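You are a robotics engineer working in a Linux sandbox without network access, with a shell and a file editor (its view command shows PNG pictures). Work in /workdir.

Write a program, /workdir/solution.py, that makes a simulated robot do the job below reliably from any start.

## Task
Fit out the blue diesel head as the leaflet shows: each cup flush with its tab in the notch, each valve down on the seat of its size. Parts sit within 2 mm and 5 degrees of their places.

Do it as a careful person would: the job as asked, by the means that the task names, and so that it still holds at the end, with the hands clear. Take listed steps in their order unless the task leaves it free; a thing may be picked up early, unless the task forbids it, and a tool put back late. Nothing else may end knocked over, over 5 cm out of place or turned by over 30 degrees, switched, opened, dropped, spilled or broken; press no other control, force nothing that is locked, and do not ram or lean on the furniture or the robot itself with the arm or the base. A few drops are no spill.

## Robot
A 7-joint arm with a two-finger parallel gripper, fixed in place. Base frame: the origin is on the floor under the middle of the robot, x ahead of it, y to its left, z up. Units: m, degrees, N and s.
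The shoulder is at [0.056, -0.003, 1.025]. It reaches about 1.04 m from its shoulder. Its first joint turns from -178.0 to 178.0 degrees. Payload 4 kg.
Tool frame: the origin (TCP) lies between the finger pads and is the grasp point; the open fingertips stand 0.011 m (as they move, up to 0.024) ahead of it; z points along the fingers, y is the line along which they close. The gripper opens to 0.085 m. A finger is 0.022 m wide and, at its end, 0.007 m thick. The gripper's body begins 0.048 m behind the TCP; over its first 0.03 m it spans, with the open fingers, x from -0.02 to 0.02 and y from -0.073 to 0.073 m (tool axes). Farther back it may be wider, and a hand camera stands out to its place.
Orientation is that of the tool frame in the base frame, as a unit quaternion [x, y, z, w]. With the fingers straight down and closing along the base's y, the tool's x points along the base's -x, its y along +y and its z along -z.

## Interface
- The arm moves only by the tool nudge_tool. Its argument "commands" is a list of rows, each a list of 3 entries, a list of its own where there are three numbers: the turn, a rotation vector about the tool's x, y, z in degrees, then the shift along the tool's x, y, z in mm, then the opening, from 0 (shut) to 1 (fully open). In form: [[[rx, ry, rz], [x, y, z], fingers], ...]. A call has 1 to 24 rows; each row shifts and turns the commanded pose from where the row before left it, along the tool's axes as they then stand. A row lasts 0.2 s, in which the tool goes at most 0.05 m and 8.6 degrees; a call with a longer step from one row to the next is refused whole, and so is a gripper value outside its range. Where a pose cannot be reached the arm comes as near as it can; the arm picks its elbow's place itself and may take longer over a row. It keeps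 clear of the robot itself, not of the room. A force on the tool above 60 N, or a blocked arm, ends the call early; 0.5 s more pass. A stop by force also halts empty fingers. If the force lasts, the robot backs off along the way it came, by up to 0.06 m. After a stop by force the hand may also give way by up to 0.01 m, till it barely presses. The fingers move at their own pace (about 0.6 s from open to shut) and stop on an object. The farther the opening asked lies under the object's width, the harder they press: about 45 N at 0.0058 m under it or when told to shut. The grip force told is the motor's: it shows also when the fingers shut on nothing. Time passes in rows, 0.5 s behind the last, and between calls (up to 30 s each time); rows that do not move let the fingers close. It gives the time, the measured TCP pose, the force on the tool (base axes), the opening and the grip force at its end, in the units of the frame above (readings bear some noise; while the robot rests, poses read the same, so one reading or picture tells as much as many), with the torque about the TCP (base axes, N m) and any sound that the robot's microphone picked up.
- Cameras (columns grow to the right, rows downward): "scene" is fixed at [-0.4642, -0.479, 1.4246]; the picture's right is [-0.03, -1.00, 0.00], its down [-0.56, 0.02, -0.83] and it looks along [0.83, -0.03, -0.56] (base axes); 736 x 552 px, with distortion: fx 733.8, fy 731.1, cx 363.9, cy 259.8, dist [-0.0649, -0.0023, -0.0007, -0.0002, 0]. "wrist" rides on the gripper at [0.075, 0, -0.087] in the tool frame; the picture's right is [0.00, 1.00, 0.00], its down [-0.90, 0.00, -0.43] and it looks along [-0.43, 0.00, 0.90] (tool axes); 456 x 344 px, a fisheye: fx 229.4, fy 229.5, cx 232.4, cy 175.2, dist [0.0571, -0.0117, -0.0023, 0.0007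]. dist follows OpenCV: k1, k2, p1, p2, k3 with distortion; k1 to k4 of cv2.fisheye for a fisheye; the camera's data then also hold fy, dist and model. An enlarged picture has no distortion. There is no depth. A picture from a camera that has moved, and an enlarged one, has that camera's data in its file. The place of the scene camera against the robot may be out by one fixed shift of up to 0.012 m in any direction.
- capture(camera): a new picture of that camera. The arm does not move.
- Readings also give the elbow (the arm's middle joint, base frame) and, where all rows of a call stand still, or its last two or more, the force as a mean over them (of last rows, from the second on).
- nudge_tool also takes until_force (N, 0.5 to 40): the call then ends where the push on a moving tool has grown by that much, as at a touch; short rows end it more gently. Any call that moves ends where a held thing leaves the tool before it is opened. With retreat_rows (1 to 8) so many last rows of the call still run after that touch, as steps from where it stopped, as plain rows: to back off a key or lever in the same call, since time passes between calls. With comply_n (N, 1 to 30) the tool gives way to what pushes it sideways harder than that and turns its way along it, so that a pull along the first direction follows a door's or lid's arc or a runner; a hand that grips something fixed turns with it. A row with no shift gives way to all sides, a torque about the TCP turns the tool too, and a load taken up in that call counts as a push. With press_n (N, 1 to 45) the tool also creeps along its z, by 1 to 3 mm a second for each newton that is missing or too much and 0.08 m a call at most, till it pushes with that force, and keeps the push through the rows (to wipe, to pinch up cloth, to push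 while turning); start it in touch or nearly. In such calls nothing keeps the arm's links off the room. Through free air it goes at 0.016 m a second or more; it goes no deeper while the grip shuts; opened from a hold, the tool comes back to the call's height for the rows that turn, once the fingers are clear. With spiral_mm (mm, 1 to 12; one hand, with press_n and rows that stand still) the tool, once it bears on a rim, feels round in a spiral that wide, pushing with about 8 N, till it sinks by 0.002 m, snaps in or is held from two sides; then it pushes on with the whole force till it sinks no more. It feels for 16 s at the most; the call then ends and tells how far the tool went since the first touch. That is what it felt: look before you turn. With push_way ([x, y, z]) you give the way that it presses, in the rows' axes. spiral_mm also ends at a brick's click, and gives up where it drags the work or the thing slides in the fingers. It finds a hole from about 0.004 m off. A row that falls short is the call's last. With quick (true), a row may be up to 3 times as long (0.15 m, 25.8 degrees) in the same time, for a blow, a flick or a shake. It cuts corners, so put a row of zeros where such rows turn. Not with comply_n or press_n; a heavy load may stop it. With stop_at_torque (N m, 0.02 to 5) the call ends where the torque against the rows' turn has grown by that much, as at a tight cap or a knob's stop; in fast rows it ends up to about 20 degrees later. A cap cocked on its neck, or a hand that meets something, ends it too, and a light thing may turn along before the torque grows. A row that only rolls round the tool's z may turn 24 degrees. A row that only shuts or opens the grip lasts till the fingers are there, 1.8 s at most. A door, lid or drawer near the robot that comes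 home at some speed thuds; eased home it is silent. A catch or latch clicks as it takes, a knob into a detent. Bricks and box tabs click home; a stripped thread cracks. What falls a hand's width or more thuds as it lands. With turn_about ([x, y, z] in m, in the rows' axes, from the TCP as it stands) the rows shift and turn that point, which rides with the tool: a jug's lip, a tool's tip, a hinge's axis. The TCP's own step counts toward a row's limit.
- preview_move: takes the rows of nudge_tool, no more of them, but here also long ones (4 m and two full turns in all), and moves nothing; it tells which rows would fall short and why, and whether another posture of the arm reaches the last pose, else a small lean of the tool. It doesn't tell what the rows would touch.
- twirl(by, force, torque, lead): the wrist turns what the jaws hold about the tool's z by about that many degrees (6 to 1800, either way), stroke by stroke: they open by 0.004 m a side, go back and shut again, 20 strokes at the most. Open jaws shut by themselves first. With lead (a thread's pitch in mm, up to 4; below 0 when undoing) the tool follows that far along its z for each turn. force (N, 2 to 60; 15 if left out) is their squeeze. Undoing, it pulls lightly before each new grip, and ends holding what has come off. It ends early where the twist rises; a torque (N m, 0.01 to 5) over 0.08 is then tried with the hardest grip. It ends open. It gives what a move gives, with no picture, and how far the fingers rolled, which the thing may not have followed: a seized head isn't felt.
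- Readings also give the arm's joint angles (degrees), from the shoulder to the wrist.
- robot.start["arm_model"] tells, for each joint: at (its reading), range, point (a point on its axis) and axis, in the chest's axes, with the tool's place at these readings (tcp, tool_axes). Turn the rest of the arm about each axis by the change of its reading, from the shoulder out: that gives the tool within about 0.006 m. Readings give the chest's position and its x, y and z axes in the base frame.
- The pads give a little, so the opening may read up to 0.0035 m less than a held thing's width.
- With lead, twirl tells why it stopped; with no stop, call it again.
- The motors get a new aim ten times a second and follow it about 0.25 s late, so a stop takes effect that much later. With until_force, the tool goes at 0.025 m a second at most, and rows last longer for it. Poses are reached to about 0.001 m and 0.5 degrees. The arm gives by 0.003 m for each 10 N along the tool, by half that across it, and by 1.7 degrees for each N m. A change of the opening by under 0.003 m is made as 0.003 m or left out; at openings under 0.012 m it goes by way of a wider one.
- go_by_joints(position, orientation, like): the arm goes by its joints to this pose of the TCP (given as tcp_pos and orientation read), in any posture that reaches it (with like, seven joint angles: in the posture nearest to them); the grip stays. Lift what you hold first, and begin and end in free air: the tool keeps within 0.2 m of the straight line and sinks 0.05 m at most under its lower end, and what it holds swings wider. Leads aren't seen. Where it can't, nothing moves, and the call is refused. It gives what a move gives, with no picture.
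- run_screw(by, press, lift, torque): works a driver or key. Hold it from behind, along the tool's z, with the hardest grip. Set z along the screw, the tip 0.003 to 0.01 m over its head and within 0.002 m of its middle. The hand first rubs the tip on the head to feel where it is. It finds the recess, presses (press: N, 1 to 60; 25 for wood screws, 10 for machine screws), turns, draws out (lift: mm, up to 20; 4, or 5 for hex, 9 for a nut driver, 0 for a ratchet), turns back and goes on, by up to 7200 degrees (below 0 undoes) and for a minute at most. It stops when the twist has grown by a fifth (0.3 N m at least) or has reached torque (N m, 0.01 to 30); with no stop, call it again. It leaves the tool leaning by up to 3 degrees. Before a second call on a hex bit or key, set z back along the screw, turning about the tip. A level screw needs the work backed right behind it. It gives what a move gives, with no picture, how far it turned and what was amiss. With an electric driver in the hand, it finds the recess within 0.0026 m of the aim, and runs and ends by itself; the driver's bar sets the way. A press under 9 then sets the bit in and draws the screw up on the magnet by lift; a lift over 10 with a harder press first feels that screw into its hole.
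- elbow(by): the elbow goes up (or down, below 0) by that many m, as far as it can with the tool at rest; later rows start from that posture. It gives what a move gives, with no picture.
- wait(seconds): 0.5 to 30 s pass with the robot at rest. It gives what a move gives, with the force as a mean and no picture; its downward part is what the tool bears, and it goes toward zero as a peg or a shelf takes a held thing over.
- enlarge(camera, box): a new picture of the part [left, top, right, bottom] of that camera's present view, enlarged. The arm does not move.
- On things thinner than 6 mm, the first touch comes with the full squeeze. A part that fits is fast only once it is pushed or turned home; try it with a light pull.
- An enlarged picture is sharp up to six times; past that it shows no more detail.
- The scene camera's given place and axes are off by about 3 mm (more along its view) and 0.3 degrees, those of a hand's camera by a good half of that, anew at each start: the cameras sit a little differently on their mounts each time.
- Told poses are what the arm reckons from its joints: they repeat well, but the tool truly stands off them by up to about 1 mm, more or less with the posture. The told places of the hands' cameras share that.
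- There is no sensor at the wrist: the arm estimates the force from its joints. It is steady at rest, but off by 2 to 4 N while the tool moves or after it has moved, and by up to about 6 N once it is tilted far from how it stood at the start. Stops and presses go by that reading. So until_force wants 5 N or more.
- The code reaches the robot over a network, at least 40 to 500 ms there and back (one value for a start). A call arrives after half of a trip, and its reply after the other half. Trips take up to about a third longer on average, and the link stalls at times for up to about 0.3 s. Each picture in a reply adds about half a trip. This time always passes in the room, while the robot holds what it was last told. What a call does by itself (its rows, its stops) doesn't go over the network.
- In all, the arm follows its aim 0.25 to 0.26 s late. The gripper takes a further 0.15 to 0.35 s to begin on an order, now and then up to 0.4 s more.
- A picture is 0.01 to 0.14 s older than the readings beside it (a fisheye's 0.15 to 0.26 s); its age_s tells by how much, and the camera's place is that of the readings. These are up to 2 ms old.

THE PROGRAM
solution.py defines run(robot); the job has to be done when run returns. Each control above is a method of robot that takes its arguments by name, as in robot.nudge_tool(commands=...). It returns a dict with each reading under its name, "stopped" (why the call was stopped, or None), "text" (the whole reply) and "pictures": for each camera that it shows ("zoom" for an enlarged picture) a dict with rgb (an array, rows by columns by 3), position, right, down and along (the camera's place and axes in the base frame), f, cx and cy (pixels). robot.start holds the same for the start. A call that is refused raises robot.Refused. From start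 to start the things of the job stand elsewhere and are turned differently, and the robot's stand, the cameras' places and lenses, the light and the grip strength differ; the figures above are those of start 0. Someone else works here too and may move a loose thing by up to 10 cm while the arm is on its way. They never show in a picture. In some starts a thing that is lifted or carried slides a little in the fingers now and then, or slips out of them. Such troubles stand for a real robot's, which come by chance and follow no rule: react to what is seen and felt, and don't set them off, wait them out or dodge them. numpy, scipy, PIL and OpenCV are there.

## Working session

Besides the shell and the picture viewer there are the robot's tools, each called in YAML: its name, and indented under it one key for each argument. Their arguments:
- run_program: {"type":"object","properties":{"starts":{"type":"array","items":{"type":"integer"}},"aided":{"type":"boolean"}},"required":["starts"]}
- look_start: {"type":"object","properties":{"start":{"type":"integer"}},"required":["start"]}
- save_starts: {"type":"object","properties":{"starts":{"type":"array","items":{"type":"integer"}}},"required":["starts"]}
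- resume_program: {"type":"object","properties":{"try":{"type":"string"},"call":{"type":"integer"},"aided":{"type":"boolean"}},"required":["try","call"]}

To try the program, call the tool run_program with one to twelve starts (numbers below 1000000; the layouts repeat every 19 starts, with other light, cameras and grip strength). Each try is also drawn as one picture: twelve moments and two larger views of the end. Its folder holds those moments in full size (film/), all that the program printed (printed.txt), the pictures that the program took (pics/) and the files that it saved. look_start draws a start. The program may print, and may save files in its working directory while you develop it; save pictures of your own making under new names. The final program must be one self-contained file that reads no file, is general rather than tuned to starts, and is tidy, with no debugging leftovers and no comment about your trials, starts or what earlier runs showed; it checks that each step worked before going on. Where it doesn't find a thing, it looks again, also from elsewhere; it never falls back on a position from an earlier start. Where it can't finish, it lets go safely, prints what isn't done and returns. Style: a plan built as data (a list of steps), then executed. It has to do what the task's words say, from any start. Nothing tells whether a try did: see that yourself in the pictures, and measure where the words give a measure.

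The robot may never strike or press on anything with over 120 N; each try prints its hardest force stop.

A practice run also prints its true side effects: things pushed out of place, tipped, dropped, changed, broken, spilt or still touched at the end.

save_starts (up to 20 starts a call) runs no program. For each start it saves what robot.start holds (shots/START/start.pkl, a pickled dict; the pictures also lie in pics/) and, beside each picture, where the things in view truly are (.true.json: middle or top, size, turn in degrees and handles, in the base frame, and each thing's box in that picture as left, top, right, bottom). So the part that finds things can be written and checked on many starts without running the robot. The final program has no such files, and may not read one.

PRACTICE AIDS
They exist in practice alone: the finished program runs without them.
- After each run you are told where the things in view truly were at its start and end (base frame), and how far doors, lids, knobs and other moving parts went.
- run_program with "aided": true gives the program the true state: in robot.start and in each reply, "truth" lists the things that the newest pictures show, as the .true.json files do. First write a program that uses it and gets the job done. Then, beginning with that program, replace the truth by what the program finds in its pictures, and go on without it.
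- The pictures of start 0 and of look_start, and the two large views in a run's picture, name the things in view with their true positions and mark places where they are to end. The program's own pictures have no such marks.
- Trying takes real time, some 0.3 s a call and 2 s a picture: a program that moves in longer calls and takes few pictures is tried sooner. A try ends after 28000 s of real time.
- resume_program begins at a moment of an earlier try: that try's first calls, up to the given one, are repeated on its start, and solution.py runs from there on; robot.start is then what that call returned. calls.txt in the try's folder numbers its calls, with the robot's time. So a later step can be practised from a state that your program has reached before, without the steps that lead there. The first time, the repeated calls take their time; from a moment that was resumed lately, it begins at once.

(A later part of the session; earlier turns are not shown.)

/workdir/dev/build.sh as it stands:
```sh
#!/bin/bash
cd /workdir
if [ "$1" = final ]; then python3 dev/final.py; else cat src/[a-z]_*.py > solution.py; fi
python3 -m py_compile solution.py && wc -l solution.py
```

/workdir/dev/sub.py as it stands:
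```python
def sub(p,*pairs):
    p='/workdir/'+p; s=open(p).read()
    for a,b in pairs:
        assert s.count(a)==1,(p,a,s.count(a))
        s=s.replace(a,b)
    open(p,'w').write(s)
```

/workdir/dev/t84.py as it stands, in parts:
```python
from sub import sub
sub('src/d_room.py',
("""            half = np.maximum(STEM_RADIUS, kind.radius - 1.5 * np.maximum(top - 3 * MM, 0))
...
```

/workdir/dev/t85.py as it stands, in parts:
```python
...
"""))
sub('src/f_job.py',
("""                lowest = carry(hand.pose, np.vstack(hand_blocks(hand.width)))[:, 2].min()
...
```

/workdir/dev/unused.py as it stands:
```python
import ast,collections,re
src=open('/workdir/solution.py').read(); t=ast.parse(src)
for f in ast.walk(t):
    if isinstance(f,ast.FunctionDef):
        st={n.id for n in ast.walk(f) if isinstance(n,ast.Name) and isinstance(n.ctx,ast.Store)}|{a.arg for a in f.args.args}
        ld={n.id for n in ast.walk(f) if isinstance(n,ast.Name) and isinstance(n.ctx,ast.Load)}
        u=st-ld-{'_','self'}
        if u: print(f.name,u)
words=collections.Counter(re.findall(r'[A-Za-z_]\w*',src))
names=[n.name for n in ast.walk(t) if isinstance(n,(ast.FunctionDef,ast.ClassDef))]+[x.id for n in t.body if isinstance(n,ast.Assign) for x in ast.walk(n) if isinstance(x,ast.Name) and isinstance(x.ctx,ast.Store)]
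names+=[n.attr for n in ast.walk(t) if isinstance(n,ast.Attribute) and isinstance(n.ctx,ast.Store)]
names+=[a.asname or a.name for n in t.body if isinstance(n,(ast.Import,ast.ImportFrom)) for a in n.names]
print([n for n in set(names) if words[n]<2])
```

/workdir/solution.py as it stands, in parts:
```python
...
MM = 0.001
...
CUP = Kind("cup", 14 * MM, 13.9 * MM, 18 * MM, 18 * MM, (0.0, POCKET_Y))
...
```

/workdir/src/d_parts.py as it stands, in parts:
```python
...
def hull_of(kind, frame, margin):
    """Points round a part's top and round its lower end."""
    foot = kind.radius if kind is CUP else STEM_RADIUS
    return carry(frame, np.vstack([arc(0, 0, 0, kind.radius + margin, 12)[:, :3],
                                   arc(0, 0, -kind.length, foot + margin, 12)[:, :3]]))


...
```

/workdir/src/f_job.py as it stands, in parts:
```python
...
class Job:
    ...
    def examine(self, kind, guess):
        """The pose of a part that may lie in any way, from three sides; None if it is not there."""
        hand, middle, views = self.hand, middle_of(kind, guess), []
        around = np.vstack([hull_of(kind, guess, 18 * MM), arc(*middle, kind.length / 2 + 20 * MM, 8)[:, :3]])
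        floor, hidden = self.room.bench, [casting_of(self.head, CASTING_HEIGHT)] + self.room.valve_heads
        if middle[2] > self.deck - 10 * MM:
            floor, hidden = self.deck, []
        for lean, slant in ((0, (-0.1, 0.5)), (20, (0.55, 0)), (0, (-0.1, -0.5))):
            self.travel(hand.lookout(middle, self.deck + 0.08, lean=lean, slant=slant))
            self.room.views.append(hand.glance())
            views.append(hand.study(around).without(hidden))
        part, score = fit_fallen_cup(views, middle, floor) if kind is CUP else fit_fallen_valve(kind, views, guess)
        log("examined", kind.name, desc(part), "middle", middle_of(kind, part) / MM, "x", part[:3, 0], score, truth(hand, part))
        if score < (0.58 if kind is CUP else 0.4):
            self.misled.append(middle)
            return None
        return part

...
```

```bash
cd /workdir && cat src/e_hand.py src/d_parts.py; cat dev/t96.py; cat dev/ev3.sh; cat dev/exp_vrec.py
```

```text
# ---------------------------------------------------------------- the hand

FULL_OPENING = 85 * MM
FINGERTIP = 24 * MM
FLIP = turn("x", 180)
WRIST_TURN = 160    # the hand may turn this far either way from having its camera face outward


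class Trouble(Exception):
    """Something did not work out; another try may."""


class Missing(Exception):
    """Something that the job needs cannot be had."""


def stance(position, yaw, lean=0.0):
    """A tool pose: fingers down, the camera toward `yaw`, the fingers leaning away from it."""
    return level(position, yaw) @ FLIP @ turn("y", -lean)


def yaw_of(tool):
    return bearing(tool[..., :3, 1]) + 90


def lean_of(tool):
    """How far the fingers are from pointing straight down."""
    return np.degrees(np.arccos(np.clip(-tool[..., 2, 2], -1, 1)))


def hand_blocks(width):
    """The hand as blocks of points in the tool frame: fingers, links, body, camera and wrist."""
    gap = width / 2 / MM
    spans = [((-11, s * gap, -14), (11, s * (gap + 8), 24)) for s in (-1, 1)]
    spans += [((-14, s * gap, -26), (14, s * (gap + 33), -9)) for s in (-1, 1)]
    spans += [((-20, -70, -85), (20, 70, -26)), ((-36, -36, -150), (36, 36, -80)),
              ((-53, -16, -125), (-30, 16, -82)), ((62, -15, -120), (100, 15, -79)),
              ((38, -47, -170), (80, 47, -120)), ((-44, -44, -330), (44, 44, -150))]
    blocks = []
    for low, high in spans:
        axes = [np.linspace(a, b, int(abs(b - a) / (18 - high[2] / 8)) + 2) for a, b in zip(low, high)]
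        blocks.append(np.stack(np.meshgrid(*axes), -1).reshape(-1, 3) * MM)
    return blocks


class Hand:
    """The arm with its gripper and cameras, moved by poses in the base frame."""

    def __init__(self, robot):
        self.robot = robot
        self.mount = np.eye(4)
        self.opening = 1.0
        self.note(robot.start)
        model, chest = robot.start["arm_model"], np.array(robot.start["chest position"])
        joints = np.array(model["point"]) + chest
        self.shoulder = np.r_[joints[0, :2], joints[1, 2]]
        self.upper_arm = np.linalg.norm(joints[3] - joints[1])
        self.forearm = np.linalg.norm(joints[5] - joints[3])
        self.wrist = np.linalg.norm(np.array(model["tcp"]) + chest - joints[5])
        self.lens = robot.start["pictures"]["wrist"]
        self.camera = inverse(self.pose) @ View(self.lens).told

    def note(self, reply):
        self.reply = reply
        self.pose = pose(reply["tcp_pos"], Rotation.from_quat(reply["orientation"]).as_matrix())
        self.width = reply["width"]
        return reply

    @property
    def lowest(self):
        """The height of the hand's lowest point."""
        return carry(self.pose, np.vstack(hand_blocks(self.width)))[:, 2].min()

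    # reach

    def outward(self, point):
        return bearing(point - self.shoulder)

    def wrist_at(self, tool):
        """Where the wrist is for this tool pose, from the shoulder."""
        return tool[..., :3, 3] - self.wrist * tool[..., :3, 2] - self.shoulder

    def swing(self, tool):
        return wrap(yaw_of(tool) - bearing(self.wrist_at(tool)))

    def slack(self, tool):
        """How much farther out the wrist could go at this height."""
        x, y, z = self.wrist_at(tool).T
        return np.sqrt(np.maximum((self.upper_arm + self.forearm - 8 * MM) ** 2 - z ** 2, 0)) - np.hypot(x, y)

    def leeway(self, tools):
        """How many degrees these poses are from the arm's limits, with its elbow up and its wrist bent down."""
        wrist = self.wrist_at(tools)
        far = np.linalg.norm(wrist, axis=1, keepdims=True)
        bend = (self.forearm ** 2 + far ** 2 - self.upper_arm ** 2) / (2 * self.forearm * far)
        rise = np.arcsin(wrist[:, 2:] / far) - np.arccos(np.clip(bend, -1, 1))
        out = unit(wrist * (1, 1, 0))
        forearm = np.cos(rise) * out + np.sin(rise) * UP
        hinge = np.cross(forearm, tools[:, :3, 2])

        def angle(one, other):
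            return np.degrees(np.arccos(np.clip(np.sum(one * other, axis=1), -1, 1)))

        return np.min([np.minimum(self.slack(tools), far[:, 0] - 0.28) / (1.5 * MM),
                       83 - angle(hinge, np.cross(UP, out)),
                       110 - angle(forearm, tools[:, :3, 2]),
                       WRIST_TURN - angle(unit(hinge), -tools[:, :3, 1]),
                       WRIST_TURN - np.abs(self.swing(tools))], axis=0)

    def drawn_in(self, tool):
        """The pose, brought in toward the shoulder as far as the arm's length asks."""
        for _ in range(3):
            tool = pose(heading(self.outward(tool[:3, 3])) * min(self.slack(tool), 0)) @ tool
        return tool

    # motion

    def send(self, rows, **options):
        """Run rows of (turn, shift); tells whether they all ran."""
        rows = [[[float(v) for v in spin], [float(v) for v in shift], self.opening] for spin, shift in rows]
        for first in range(0, len(rows), 24):
            if self.note(self.robot.nudge_tool(commands=rows[first:first + 24], **options))["stopped"]:
                return False
        return True

    def rest(self, count=1, **options):
        return self.send([(np.zeros(3), np.zeros(3))] * count, **options)

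    def path(self, start, goal, step):
        """Poses along a straight line, turning the way round that the wrist allows."""
        swing = self.swing(goal) - self.swing(start)
        spin = swing + wrap(yaw_of(goal) - yaw_of(start) - swing)
        rest = untwist(inverse(start) @ turn("z", -spin) @ goal)[3:]
        way = goal[:3, 3] - start[:3, 3]
        count = int(max(np.linalg.norm(way) / step, (abs(spin) + np.degrees(np.linalg.norm(rest))) / 7)) + 1
        return [pose(start[:3, 3] + share * way,
                     (turn("z", share * spin) @ start @ twist(np.r_[0, 0, 0, share * rest]))[:3, :3])
                for share in np.arange(1, count + 1) / count]

    def follow(self, poses, **options):
        steps = [untwist(inverse(a) @ b) for a, b in zip([self.pose] + poses, poses + poses[-1:])]
        return self.send([(np.degrees(step[3:]), step[:3] / MM) for step in steps], **options)

    def move(self, goal, step=25 * MM, **options):
        return self.follow(self.path(self.pose, goal, step), **options)

    def shift(self, way, step, **options):
        return self.move(pose(way) @ self.pose, step, **options)

    def spin(self, point, angle):
        """Turn about the upright through a point of the tool frame."""
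        pivot = carry(self.pose, point)
        return self.move(level(pivot, angle) @ pose(-pivot) @ self.pose, 1 * MM)

    def leg(self, start, end, step):
        return [] if np.allclose(start, end, atol=1e-4) else self.path(start, end, step)

    def crossing(self, goal, height):
        """Poses at that height from over the tool to over the goal.

        The hand crosses upright if it leans far, or if the wrist could not keep its lean on the way.
        """
        ends = [self.drawn_in(lifted(end, max(height - end[2, 3], 0))) for end in (self.pose, goal)]
        straight = np.array([self.drawn_in(p) for p in self.path(*ends, 28 * MM)])
        steepest = 33 if self.leeway(straight).min() > -1 else 0
        tops = [self.drawn_in(stance(end[:3, 3], yaw_of(end))) if lean_of(end) > steepest else end for end in ends]
        poses = self.leg(ends[0], tops[0], 28 * MM) + self.path(*tops, 28 * MM) + self.leg(tops[1], ends[1], 28 * MM)
        return np.array(ends[:1] + [self.drawn_in(p) for p in poses])

    def lowered(self, poses, spare):
        """The poses, let down by the height they have to spare, with ramps that begin and end in good time."""
        index = np.arange(len(poses))
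        sinks = np.min(np.maximum(spare, 0) + 20 * MM * np.maximum(np.abs(index - index[:, None]) - 1, 0), axis=1)
        low = np.array([lifted(p, -sink) for p, sink in zip(poses, sinks)])
        return low if self.leeway(low).min() > min(self.leeway(poses).min(), 0) - 1 else poses

    def travel(self, goal, height, spare=None):
        """Rise to that height, cross over and come down to the goal; `spare` tells where it may stay lower."""
        way = self.crossing(goal, height)
        if spare:
            way = self.lowered(way, spare(way))
        if not self.follow(self.leg(self.pose, way[0], 20 * MM) + list(way[1:]) + self.leg(way[-1], goal, 20 * MM)):
            raise Trouble("the arm was stopped on its way: " + self.reply["stopped"])
        if gap_between(self.pose, goal)[0] > 10 * MM or gap_between(self.pose, goal)[1] > 5:
            raise Trouble("the arm fell short of its goal")

    def settle(self, goal, point, within):
        """Creep till a point of the tool frame stands over its goal; the joints move in small jerks."""
        for _ in range(4):
            miss = carry(goal, point) - carry(self.pose, point)
            skew = np.degrees(np.linalg.norm(untwist(inverse(self.pose) @ goal)[3:]))
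            if np.hypot(*miss[:2]) < within and abs(miss[2]) < 1.2 * MM and skew < 0.45:
                return
            if skew < 0.35:
                self.shift(0.7 * miss, 4 * MM)
            else:
                self.move(goal, 4 * MM)

    def set_jaws(self, width):
        self.opening = float(np.clip(width / FULL_OPENING, 0, 1))
        self.rest()

    # sight

    def masked(self, picture):
        view = View(picture, self.mount)
        self.pose = view.told @ inverse(self.camera)
        return view.without([carry(self.pose, block) for block in hand_blocks(self.width)[:5]])

    def glance(self):
        """The hand camera's whole picture."""
        return self.masked(self.robot.capture(camera="wrist")["pictures"]["wrist"])

    def study(self, points):
        """An enlarged picture of these points from the hand camera."""
        view = View(self.lens)
        view.pose = self.pose @ self.camera @ self.mount
        pixels, size = view.project(points), np.array(view.free.shape[::-1])
        low, high = np.clip(pixels.min(axis=0), 0, size), np.clip(pixels.max(axis=0), 0, size)
        half = np.clip((high - low) / 2, 30, size / 2)
        middle = np.clip((low + high) / 2, half, size - half)
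        box = [int(v) for v in np.r_[middle - half, middle + half]]
        return self.masked(self.robot.enlarge(camera="wrist", box=box)["pictures"]["zoom"])

    def lookout(self, point, height, swing=-145, lean=15, slant=(0.3, 0.0)):
        """A pose at that height from which the camera looks down on the point, past the fingers.

        `slant` sets the camera off from over the point: ahead and aside, for each unit of its height.
        """
        tool = stance((0, 0, height), self.outward(point) + swing, lean)
        eye = carry(tool, self.camera[:3, 3])
        over = carry(level(point, yaw_of(tool)), np.r_[slant, 0] * (eye[2] - point[2]))
        return self.drawn_in(pose((over - eye) * (1, 1, 0)) @ tool)

# ---------------------------------------------------------------- the parts in pictures

def cup_pattern(x, y):
    brass = (np.hypot(x, y) < CUP.radius) | ((x > 0) & (x < TAB_END) & (np.abs(y) < TAB_HALF))
    slot = np.hypot(x - SLOT_X, np.maximum(np.abs(y) - SLOT_HALF, 0)) < SLOT_RADIUS
    return 1.0 * (brass & ~slot), np.where(np.hypot(x, y) < 11 * MM, 3.0, np.hypot(x, y) < 20 * MM)


def facing(frame, eye):
    """The bearing of the eye in a part's frame."""
    return bearing(carry(inverse(frame), eye))


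def slot_outline():
    near, far = SLOT_X + SLOT_RADIUS, SLOT_X - SLOT_RADIUS
    return np.vstack([arc(SLOT_X, SLOT_HALF, 0, 0.98 * SLOT_RADIUS, 10, 1, 0, 180),
                      arc(SLOT_X, -SLOT_HALF, 0, 0.98 * SLOT_RADIUS, 10, 1, 180, 360),
                      line((near, -SLOT_HALF, 0), (near, SLOT_HALF, 0), 6, 1),
                      line((far, SLOT_HALF, 0), (far, -SLOT_HALF, 0), 6, 1)])


def face_outline():
    return np.vstack([arc(0, 0, 0, CUP.face, 70, 0, 14, 346), slot_outline()])


def top_outline(kind, frame, eye):
    """The edges of a part's top as the eye sees them."""
    if kind is CUP:
        tab = [line((15 * MM, y, 0), (17.8 * MM, y, 0), 6) for y in (-TAB_HALF, TAB_HALF)]
        return np.vstack([face_outline()] + tab)
    front = facing(frame, eye)
    return np.vstack([arc(0, 0, 0, kind.face, 80),
                      arc(0, 0, -RIM_HEIGHT, kind.radius, 20, 0, front - 60, front + 60)])


def foot_outline(kind, frame, eye):
    """The edges of a part's lower end; a valve's, with its groove, is dark against the deck."""
    front, end = facing(frame, eye), -kind.length
    if kind is CUP:
        return arc(0, 0, end + CHAMFER, kind.face, 40, 0, front - 65, front + 65)
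    left, right = (heading(front + s * 88) * STEM_RADIUS + UP * end for s in (1, -1))
    return np.vstack([
        line(left + UP * 8 * MM, left + UP * 22 * MM, 10, 1),
        line(right + UP * 22 * MM, right + UP * 8 * MM, 10, 1),
        arc(0, 0, end + 0.4 * MM, STEM_RADIUS, 20, 1, front - 85, front + 85),
        arc(0, 0, end + 4.5 * MM, STEM_RADIUS, 14, -1, front - 70, front + 70),
        arc(0, 0, end + 5.2 * MM, 2.5 * MM, 10, 1, front - 60, front + 60)])


def hull_of(kind, frame, margin):
    """Points round a part's top and round its lower end."""
    foot = kind.radius if kind is CUP else STEM_RADIUS
    return carry(frame, np.vstack([arc(0, 0, 0, kind.radius + margin, 12)[:, :3],
                                   arc(0, 0, -kind.length, foot + margin, 12)[:, :3]]))


def ring_score(chart, radius):
    """For each cell: how much of a circle round it runs along edges."""
    root = np.sqrt(chart.rgb + 4)
    layers = cv2.GaussianBlur(np.dstack([root.mean(axis=2), root[..., 0] - root[..., 2]]), (0, 0), 0.7)
    down, right = np.gradient(layers, axis=(0, 1))
    norm = cv2.erode(chart.seen, np.ones((3, 3))) / (np.sum(right ** 2 + down ** 2, axis=2) + 0.2 ** 2)
    x, y = chart.grid(radius + 4 * chart.cell)
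    ring = np.exp(-0.5 * ((np.hypot(x, y) - radius) / (0.6 * chart.cell)) ** 2)
    wave = ring / ring.sum() * np.exp(2j * np.arctan2(y, x))
    return (cv2.filter2D(np.sum(right ** 2 - down ** 2, axis=2) * norm, -1, wave.real)
            + cv2.filter2D(np.sum(2 * right * down, axis=2) * norm, -1, wave.imag))


def spot_parts(view, kind, middle, half, least):
    """Likely upright parts with their tops at the height of `middle`, the likeliest first."""
    chart = Chart(view, middle, half + 25 * MM, float(np.clip(view.pixel_size(middle), 0.7 * MM, 1.4 * MM)))
    if kind is CUP:
        brass = np.sqrt(chart.rgb + 4) @ np.array([0.5, 1.0, -1.0], np.float32)
        score, yaw = chart.match(brass, cup_pattern, 20 * MM, np.arange(0, 360, 10), 0.4, 0.8)
        glare = cv2.blur(chart.rgb[..., 0], (5, 5)) > 235
        score[(cv2.blur(warmth(chart.rgb), (9, 9)) < 0.1) & ~glare] = 0
    else:
        score = ring_score(chart, kind.face)
        score[cv2.blur(warmth(chart.rgb), (13, 13)) > 0.22] = 0
        yaw = 0 * score
    return [(level(chart.points[cell], yaw[cell]), score[cell]) for cell in chart.peaks(score, least, 15 * MM)]


# ---------------------------------------------------------------- parts that have fallen

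def unhidden(outline, frame, eye):
    """The part of an outline that the cup's own body does not hide."""
    points = outline[:, None, :3]
    rays = points + unit(carry(inverse(frame), eye) - points) * np.array([1.5, 3, 6, 10, 15, 22])[:, None] * MM
    inside = ((np.hypot(rays[..., 0], rays[..., 1]) < CUP.radius - 0.5 * MM)
              & (np.abs(rays[..., 2] + CUP.length / 2) < CUP.length / 2 - 0.4 * MM))
    return outline[~inside.any(axis=1)]


def body_outline(kind, frame, eye):
    """The edges of a part's round body as the eye sees them, however it lies."""
    front = facing(frame, eye)
    radius, start, count = (CUP.radius, 2 * MM, 8) if kind is CUP else (STEM_RADIUS, 22 * MM, 30)
    sides = [line(side - UP * start, side - UP * (kind.length - 2 * MM), count)
             for side in (heading(front + s * 88) * radius for s in (1, -1))]
    if kind is not CUP:
        return np.vstack(sides + [arc(0, 0, -RIM_HEIGHT / 2, kind.radius, 40), arc(0, 0, -kind.length, radius, 8)])
    rims = [arc(0, 0, z, CUP.face, 36) for z in (0, CHAMFER - CUP.length)]
    if carry(inverse(frame), eye)[2] < -CUP.length:
        rims.append(arc(0, 0, -CUP.length, CUP.face - CHAMFER, 24))
    aslant = abs(unit(eye - frame[:3, 3]) @ frame[:3, 2]) < 0.95
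    return unhidden(np.vstack(rims + sides * int(aslant)), frame, eye)


def tab_outline(frame, eye):
    """The edges of a cup's tab and slot that the eye can see."""
    sides, ends = (-TAB_HALF, TAB_HALF), (0, -TAB_HEIGHT)
    edges = [line((14.5 * MM, y, z), (TAB_END, y, z), 4) for y in sides for z in ends]
    edges += [line((TAB_END, -TAB_HALF, z), (TAB_END, TAB_HALF, z), 4) for z in ends]
    edges += [line((TAB_END, y, 0), (TAB_END, y, -TAB_HEIGHT), 4) for y in sides]
    return unhidden(np.vstack(edges + [slot_outline()[::2]]), frame, eye)


def tab_evidence(view, frame):
    """How much speaks for a cup's tab and slot being where this frame has them."""
    outline = tab_outline(frame, view.eye)
    if not len(outline):
        return 0.0
    pixels = view.project(carry(frame, outline[None, :, :3]))
    shown = view.sample(view.free, pixels, cv2.INTER_NEAREST).sum()
    return edge_scores(view, outline, [frame], 0.6 * MM)[0] * max(shown, 0.7 * len(outline)) - 0.3 * shown


def centred(kind):
    """A part's frame as seen from its middle."""
    return pose(UP * kind.length / 2)


def middle_of(kind, frame):
    return carry(frame, -UP * kind.length / 2)


def lying(kind):
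    """The pose of a part on its side, x up, with its middle over the origin."""
    thin = kind.radius if kind is CUP else STEM_RADIUS
    slope = np.degrees(np.arctan2(kind.radius - thin, kind.length))
    return pose(UP * (kind.radius + thin) / 2) @ turn("y", slope - 90) @ centred(kind)


def as_seen(kind, view, frame):
    """A part's pose, shifted to suit one picture: each has its own share of the arm's errors."""
    return fit_outline([(view, body_outline(kind, frame, view.eye))], frame, (1, 1, 1, 0, 0, 0), 1.2 * MM)[0]


def fit_body(kind, views, guesses, shifts):
    """Of these guesses, each tried at these shifts, the pose that suits all views best, with its score."""
    def scores(view, frame, trials, step):
        return edge_scores(view, body_outline(kind, frame, view.eye), trials, step)

    trials = [trial_moves(shifts) @ guess for guess in guesses]
    rough = [sum(scores(view, guess, some, 1.6 * MM) for view in views) for guess, some in zip(guesses, trials)]
    found = []
    for best in np.argsort([-some.max() for some in rough])[:3]:
        frame = trials[best][np.argmax(rough[best])]
        for reach in (2.5 * MM, 1.2 * MM):
            sights = [(view, body_outline(kind, frame, view.eye)) for view in views]
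            frame, _ = fit_outline(sights, frame, (2, 2, 2, 6, 6, 0), reach)
        fine = [scores(view, frame, [as_seen(kind, view, frame)], 0.6 * MM) for view in views]
        found.append((frame, np.median(fine)))
    return max(found, key=lambda pair: pair[1])


def fit_fallen_cup(views, middle, floor):
    """The pose of a cup near that point, however it lies on a floor at that height, with its score."""
    def body_at(tilts, height, rises):
        ways = [pose(np.r_[middle[:2], floor + height]) @ way @ centred(CUP) for way in attitudes(tilts, 30)]
        return fit_body(CUP, views, ways, dict(x=(-10, 10, 2), y=(-10, 10, 2), z=rises))

    body, score = max(body_at([0], CUP.length / 2, (-1, 1, 2)), body_at([90], CUP.radius, (-1, 1, 2)),
                      key=lambda pair: pair[1])
    if score < 0.7:
        body, score = max((body, score), body_at(span(0, 90, 15), CUP.radius, (-3, 12, 3)), key=lambda pair: pair[1])
    trials = []
    for end in (body, body @ pose(-UP * CUP.length) @ turn("x", 180)):
        seen = [as_seen(CUP, view, end) for view in views]
        for roll in (turn("z", angle) for angle in range(0, 360, 3)):
            evidence = sum(tab_evidence(view, frame @ roll) for view, frame in zip(views, seen))
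            sunk = carry(end @ roll, (TAB_END, 0, 0))[2] < floor - 3 * MM
            trials.append((evidence - 100 * sunk, end @ roll))
    log("evidence", [round(float(max(t[0] for t in part))) for part in (trials[:120], trials[120:])])
    return max(trials, key=lambda pair: pair[0])[1], score



def fit_fallen_valve(kind, views, guess):
    """The pose of a valve that lies about as the guess does, or end for end, with its score."""
    middle = guess @ inverse(centred(kind))
    guesses = [middle @ way @ pose(UP * slide * MM) @ centred(kind)
               for way in attitudes((0, 5, 10, 15, 165, 170, 175, 180), 70) for slide in (-15, 0, 15)]
    return fit_body(kind, views, guesses, dict(x=(-8, 8, 2), y=(-8, 8, 2), z=(-8, 8, 2)))
from t42 import *
g=Room.__init__.__globals__
C,hand,head,views=load('040_start0',[357,359,361,363,365,368,371])
zs=load('040_start0',[366,369,372])[3]
room=Room(head,views,[CUP,LARGE,SMALL])
part,sc=fit_fallen_cup([z.without([casting_of(head,CASTING_HEIGHT)]) for z in zs],np.array([0.263,-0.585,0.751]),room.bench)
print(desc(part),sc,carry(inverse(head),middle_of(CUP,part))*1000+(0,0,115))
sp=Space(room,CUP,part)
L=loose_grips(part); T=np.array([part@x.tool for x in L])
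lee=np.minimum(hand.leeway(T),hand.leeway(lifted(T,45*MM)))
print(len(L),(lee>=0).sum())
rows=[]
for x,t,l in zip(L,T,lee):
    if l<0: continue
    B=hand_blocks(x.opening); hit=[int(sp.crowding(carry(t,b)[None])[0]) for b in B]
    P=carry(t,np.vstack(B)); bad=P[:,2]<sp.ceilings[0][room.cells(P)]+1*MM
    loc=carry(inverse(head),P[bad])*1000+(0,0,115)
    rows.append((bad.sum(),round(x.cost),round(hand.swing(t)),round(lean_of(t)),hit,loc.mean(0).round() if bad.any() else ''))
rows.sort(key=lambda r:r[0])
for r in rows[:12]: print(r)
print(C[0][2]['arm_model']['range'])
#!/bin/bash
for d in /workdir/runs/$1*; do echo == $(basename $d); grep -E "TUMB|LIES|FITTED|LOST|TROUB|examined|plan.* (420|[0-9]+0)$|! |NOTE" $d/log.txt | python3 -c "
import sys,re
out=[];on=False;old=set()
for l in sys.stdin:
    n=l[1:].split()[0]; v=[float(x) for x in re.findall(r'-?\d+\.\d*|-?\d+|inf',l.split('] ',1)[1])]
    if 'TUMB' in l: on=True; out.append('\n%s %s:'%(n,l.split('TUMBLED')[1].split()[0][0]))
    elif not on: continue
    elif 'LIES' in l:
        k=tuple(round(x/6) for x in v[:3])
        if k not in old: out.append('<%d %d %d t%d>'%tuple(v[:4]))
        old.add(k)
    elif 'examined' in l: out.append('e%.2f'%v[11])
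    elif '] plan' in l:
        if v[-1]>0: out.append('P(t%.0f c%.0f g%d)'%(v[4],v[5],v[7]))
    elif 'TROUB' in l: out.append('[%s %s]'%(n,l.split('TROUBLE')[1].strip()[:22]))
    elif 'NOTE' in l: out.append('N' )
    else: out.append(l.split('] ',1)[1].split()[0]+'@'+n)
print(' '.join(out))"; done

def lies(job):
    seen = {}
    for pt in SURVEYS[0][1:3]:
        job.travel(job.hand.lookout(carry(job.head, (*pt, -0.08)), job.deck + 0.1))
        for t in job.robot.capture(camera="wrist").get("truth") or []:
            if 'valve' in t['name'] and 'block' not in t['name'] and abs(t['tilt']) > 3: seen[t['name'] + str(np.round(t['centre'], 2))] = t
    for t in seen.values(): log("LIES", t['name'][:5], (carry(inverse(job.head), t['centre']) / MM + (0, 0, 115)).round(), t['tilt'])
    return [t for t in seen.values() if t['centre'][2] < 0.7]
def vtumble(job, kind, seed):
    hand = job.hand
    rng = np.random.default_rng([int(abs(job.robot.start["pictures"]["scene"]["f"]) * 1000), seed, SEED])
    job.misled, job.left, job.failed = [], [], []
    try:
        job.survey(SURVEYS[0])
        parts = job.room.upright[kind]
        if not parts: return
        move = job.approach(kind, min((job.plan(kind, p) for p in parts), key=lambda m: m.cost))
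        job.pick(kind, move)
        plain = job.head @ level((CYLINDERS[move.cylinder] + np.sign(kind.place[0]) * 36 * MM, 28 * MM, 0), 90)
        goal = lifted(job.tool_for(kind, plain), kind.length + 28 * MM)
        way = hand.crossing(goal, job.deck + 40 * MM + kind.length)
        poses = hand.leg(hand.pose, way[0], 20 * MM) + list(way[1:])
        n = int(rng.integers(5, len(poses) + 1))
        hand.follow(poses[:n])
        at = carry(inverse(job.head), carry(hand.pose @ job.held, -UP * kind.length)) / MM + (0, 0, 115)
        hand.set_jaws(hand.width + 0.008); job.held = None
        hand.rest(10); hand.shift(UP * 0.03, 0.02)
        log("TUMBLED", kind.name[:5], n, len(poses), at.round())
        lies(job)
    except Trouble as t:
        log("TROUBLE in tumble", t); job.let_go(kind)
def tryfit(job, kind):
    try: job.fit(kind); log("FITTED")
    except (Trouble, Missing) as t: log("LOST", t); job.free[kind].pop()
_moves = Job.moves
def moves(self, kind):
    if kind is not CUP and len(self.room.upright[kind]) < len(self.free[kind]):
        for guess in self.fallen(kind):
            if not self.believable(kind, guess): continue
            part = self.examine(kind, guess)
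            if part is not None: yield self.plan(kind, part)
        return
    yield from _moves(self, kind)
Job.moves = moves
SEED = 1
PLAN = PLAN[:6] + [step for n, kind in enumerate((LARGE,) * 3 + (SMALL,) * 3) for step in [("tumble", vtumble, (kind, n)), ("fit", tryfit, (kind,))]]
```

```bash
cd /workdir/dev && python3 - <<'E'
from sub import sub
sub('src/f_job.py',("(0.58 if kind is CUP else 0.4):","(0.58 if kind is CUP else 0.5):"))
E
cd /workdir && dev/build.sh final && awk 'length>120' solution.py; python3 dev/unused.py; cat dev/final.py; cat dev/sub.py
```

```text
1735 solution.py
    strengths = sum(padded.ravel()[((seeds + half) @ strides)[:, None] + np.rint(step * ways[:, :3, 2]).astype(int) @ strides]
        self.valve_heads = [hull_of(kind, frame, 2 * MM)[:12] for kind in (LARGE, SMALL) for frame in self.upright[kind]]
['run']
import ast, glob, re
src=''.join(open(f).read() for f in sorted(glob.glob('/workdir/src/[a-y]_*.py')))
drop=set()
for node in ast.walk(ast.parse(src)):
    if isinstance(node,ast.Expr) and isinstance(node.value,ast.Call) and getattr(node.value.func,'id','')=='log':
        drop|=set(range(node.lineno,node.end_lineno+1))
out=''.join(l for i,l in enumerate(src.splitlines(True),1) if i not in drop)
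out=re.sub(r'\n+(# -{64} )',r'\n\n\n\1',out).rstrip()+'\n'
assert not re.search(r'\b(truth|desc)\(|[^.]\blog\(',out)
open('/workdir/solution.py','w').write(out)
def sub(p,*pairs):
    p='/workdir/'+p; s=open(p).read()
    for a,b in pairs:
        assert s.count(a)==1,(p,a,s.count(a))
        s=s.replace(a,b)
    open(p,'w').write(s)
```

```bash
cd /workdir/dev && python3 - <<'E'
from sub import sub
sub('src/d_room.py',("""    strengths = sum(padded.ravel()[((seeds + half) @ strides)[:, None] + np.rint(step * ways[:, :3, 2]).astype(int) @ strides]
                    for step in np.linspace(-half, half, 11)) / 11
""","""    offsets = [np.rint(step * ways[:, :3, 2]).astype(int) @ strides for step in np.linspace(-half, half, 11)]
    strengths = sum(padded.ravel()[((seeds + half) @ strides)[:, None] + offset] for offset in offsets) / 11
"""),
("""        self.valve_heads = [hull_of(kind, frame, 2 * MM)[:12] for kind in (LARGE, SMALL) for frame in self.upright[kind]]
""","""        self.valve_heads = [hull_of(kind, frame, 2 * MM)[:12]
                            for kind in (LARGE, SMALL) for frame in self.upright[kind]]
"""))
sub('src/d_parts.py',("[1], score\n\n\n\ndef fit_fallen_valve","[1], score\n\n\ndef fit_fallen_valve"))
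E
cd /workdir && dev/build.sh final && awk 'length>120' solution.py; python3 dev/unused.py; cat src/z_dev.py; cat src/b_view.py | sed -n 1,140p
```

```text
1735 solution.py
['run']

# ---- development hooks
import pickle as _pk, os as _os
np.set_printoptions(precision=2, suppress=True, linewidth=200)
_S = dict(n=0, t=0.0, k=0, pic=None)
def desc(T): return '%s yaw %.2f tilt %.2f' % (np.round(T[:3, 3] * 1000, 2), bearing(T[:3, 0]), tilt_of(T))
_LOG = open('log.txt', 'w')
def log(*a): print('[%d %.0fs]' % (_S['n'], _S['t']), *[('%.3f' % x if isinstance(x, (float, np.floating)) else x) for x in a], file=_LOG, flush=True)
def truth(hand, frame=None):
    t = [x for x in (_S.get('truth') or []) if 'block' not in x['name'] and 'leaflet' not in x['name']]
    if not t: return ''
    x = min(t, key=lambda x: np.linalg.norm(np.r_[x['centre'][:2], x['foot_top_z'][1]] - (carry(hand.pose, (0, 0, 0.015)) if frame is None else frame[:3, 3])))
    return 'TRUE %s yaw %s tilt %s top %s' % (x['centre'], x['yaw'], x['tilt'], x['foot_top_z'][1])
class _Rec:
    def __init__(s, r): s._r = r; s.start = r.start; s.Refused = r.Refused; s.f = open('calls.pkl', 'wb'); s.keep('start', {}, r.start)
    def keep(s, name, kw, rep):
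        d = {k: v for k, v in rep.items() if k != 'pictures'}
        d['pictures'] = {c: dict(p, rgb=cv2.imencode('.png', np.asarray(p['rgb']))[1]) for c, p in (rep.get('pictures') or {}).items()}
        _pk.dump((_S['n'], name, kw, d), s.f); s.f.flush()
    def __getattr__(s, name):
        fn = getattr(s._r, name)
        def call(**kw):
            rep = fn(**kw); _S['n'] += 1; _S['t'] = rep.get('time_s', _S['t']); s.keep(name, kw, rep); _S['truth'] = rep.get('truth')
            t = rep.get('text', '')
            extra = [l for l in t.split('\n') if l.startswith(('out of reach', 'sound', 'heard')) or 'sound' in l or 'left the' in l or 'leaves' in l]
            if extra: log('NOTE', name, extra)
            return rep
        return call
_run = run
def run(robot): _run(_Rec(robot))

# ---------------------------------------------------------------- pictures

class View:
    """A picture with its camera. `mount` corrects the camera's told pose."""

    def __init__(self, picture, mount=np.eye(4)):
        self.rgb = np.asarray(picture["rgb"], np.float32)
        u, _, vt = np.linalg.svd(np.array([picture[k] for k in ("right", "down", "along")], float).T)
        self.told = pose(picture["position"], u @ vt)
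        self.pose = self.told @ mount
        self.focal = np.array([picture["f"], picture.get("fy", picture["f"])], float)
        self.centre = np.array([picture["cx"], picture["cy"]], float)
        self.lens = picture.get("model")
        self.dist = np.array(picture.get("dist", []), float)
        self.free = np.ones(self.rgb.shape[:2], np.uint8)
        if self.lens == "fisheye":
            lit = cv2.blur(self.rgb.max(axis=2), (5, 5)) > 4
            self.free = cv2.erode(lit.astype(np.uint8), np.ones((5, 5)))
        self.whole = self.free
        self.blurred = {}

    @property
    def eye(self):
        return self.pose[:3, 3]

    def project(self, points):
        local = (np.asarray(points, float) - self.eye) @ self.pose[:3, :3]
        if self.lens == "fisheye":
            off = np.hypot(local[..., 0], local[..., 1]) + 1e-12
            angle = np.minimum(np.arctan2(off, local[..., 2]), 1.5)
            bent = angle * np.polyval(np.r_[self.dist[3::-1], 1], angle ** 2)
            flat = local[..., :2] * (bent / off)[..., None]
        else:
            flat = local[..., :2] / np.maximum(local[..., 2:], 1e-3)
            if self.dist.any():
                k1, k2, p1, p2, k3 = self.dist
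                x, y = flat[..., 0], flat[..., 1]
                r2 = np.minimum(x * x + y * y, 1.0)
                gain = 1 + k1 * r2 + k2 * r2 ** 2 + k3 * r2 ** 3
                flat = np.stack([x * gain + 2 * p1 * x * y + p2 * (r2 + 2 * x * x),
                                 y * gain + p1 * (r2 + 2 * y * y) + 2 * p2 * x * y], -1)
        return flat * self.focal + self.centre

    def sample(self, image, pixels, how=cv2.INTER_LINEAR):
        """The image's values at a two-dimensional array of pixel places."""
        pixels = np.clip(pixels, -1e4, 1e4).astype(np.float32)
        return cv2.remap(image, pixels[..., 0], pixels[..., 1], how)

    def without(self, things):
        """The same view, less what lies behind the hull of each of these sets of points."""
        view = copy.copy(self)
        view.free = self.free.copy()
        for points in things:
            hull = cv2.convexHull(np.clip(self.project(points), -1e4, 1e4).astype(np.int32))
            cv2.fillConvexPoly(view.free, hull, 0)
        return view

    def layers(self, blur):
        """Brightness and two colour differences in linear light, in which blur leaves edges in place."""
        blur = round(blur, 1)
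        if blur not in self.blurred:
            light = ((self.rgb + 4) / 128) ** 2.2
            layers = np.dstack([light.mean(axis=2), 0.7 * (light[..., 0] - light[..., 2]),
                                0.5 * (light[..., 1] - light[..., 0])])
            self.blurred[blur] = cv2.GaussianBlur(layers, (0, 0), blur)
        return self.blurred[blur]

    def pixel_size(self, point):
        return np.linalg.norm(point - self.eye) / self.focal[0]


class Chart:
    """A picture laid onto a level plane: a map of all that lies at one height."""

    def __init__(self, view, middle, half, cell):
        count = int(half / cell)
        steps = np.arange(-count, count + 1) * cell
        x, y = np.meshgrid(steps, steps)
        self.points = np.stack([x, y, 0 * x], -1) + middle
        pixels = view.project(self.points)
        shrink = cell / view.pixel_size(middle)
        rgb = cv2.GaussianBlur(view.rgb, (0, 0), 0.4 * shrink) if shrink > 1.5 else view.rgb
        self.rgb = view.sample(rgb, pixels)
        self.seen = view.sample(view.free, pixels, cv2.INTER_NEAREST).astype(np.float32)
        self.cell = cell

    def grid(self, half):
        count = int(half / self.cell)
        return np.meshgrid(*[np.arange(-count, count + 1) * self.cell] * 2)

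    def match(self, image, pattern, half, yaws, noise, least_seen=0.6):
        """Normalised correlation with a turned pattern: the best score and yaw for each cell."""
        x, y = self.grid(half)
        image = image * self.seen
        best, best_yaw = np.full(image.shape, -1.0), np.zeros(image.shape)

        def spread(layer, kernel):
            return cv2.filter2D(layer, -1, kernel.astype(np.float32), borderType=cv2.BORDER_CONSTANT)

        for yaw in yaws:
            c, s, _ = heading(yaw)
            value, weight = pattern(c * x + s * y, c * y - s * x)
            value = cv2.GaussianBlur(value.astype(np.float32), (0, 0), 0.7)
            weight = weight / weight.sum()
            share = np.maximum(spread(self.seen, weight), 1e-3)
            mean, own = spread(image, weight) / share, spread(self.seen, weight * value) / share
            spreads = np.maximum(spread(image * image, weight) / share - mean ** 2, 0) + noise ** 2
            own_spread = np.maximum(spread(self.seen, weight * value ** 2) / share - own ** 2, 1e-3)
            score = (spread(image, weight * value) / share - mean * own) / np.sqrt(spreads * own_spread)
            score = np.where(share > least_seen, score * np.sqrt(share), -1)
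            best_yaw[score > best] = yaw
            best = np.maximum(best, score)
        return best, best_yaw

    def peaks(self, score, least, apart):
        """Cells where the score peaks, the best first."""
        top = ndimage.maximum_filter(score, 2 * int(apart / self.cell) + 1)
        cells = zip(*np.nonzero((score == top) & (score > least)))
        return sorted(cells, key=lambda cell: -score[cell])


def brightness(rgb):
    return np.log(rgb.mean(axis=-1) + 12)


def warmth(rgb):
    return (rgb[..., 0] + rgb[..., 1] - 2 * rgb[..., 2]) / (rgb.sum(axis=-1) + 30)


# ---------------------------------------------------------------- fitting outlines to edges
# An outline is an array of rows: point (3), direction along the edge (3), and a sign that is
# 1 where the picture must be brighter to the right of that direction, seen from above,
# -1 where it must be darker and 0 where it may be either.

AXES = ("x", "y", "z", "rx", "ry", "rz")
MM_AND_DEGREES = np.r_[[MM] * 3, [np.radians(1)] * 3]


def arc(x, y, z, radius, count, sign=0, start=0, end=360):
```

```bash
cd /workdir && cp solution.py bak/final_v4.py && rm -rf bak/src_v4 && cp -r src bak/src_v4 && dev/build.sh
```

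```text
1792 solution.py
```

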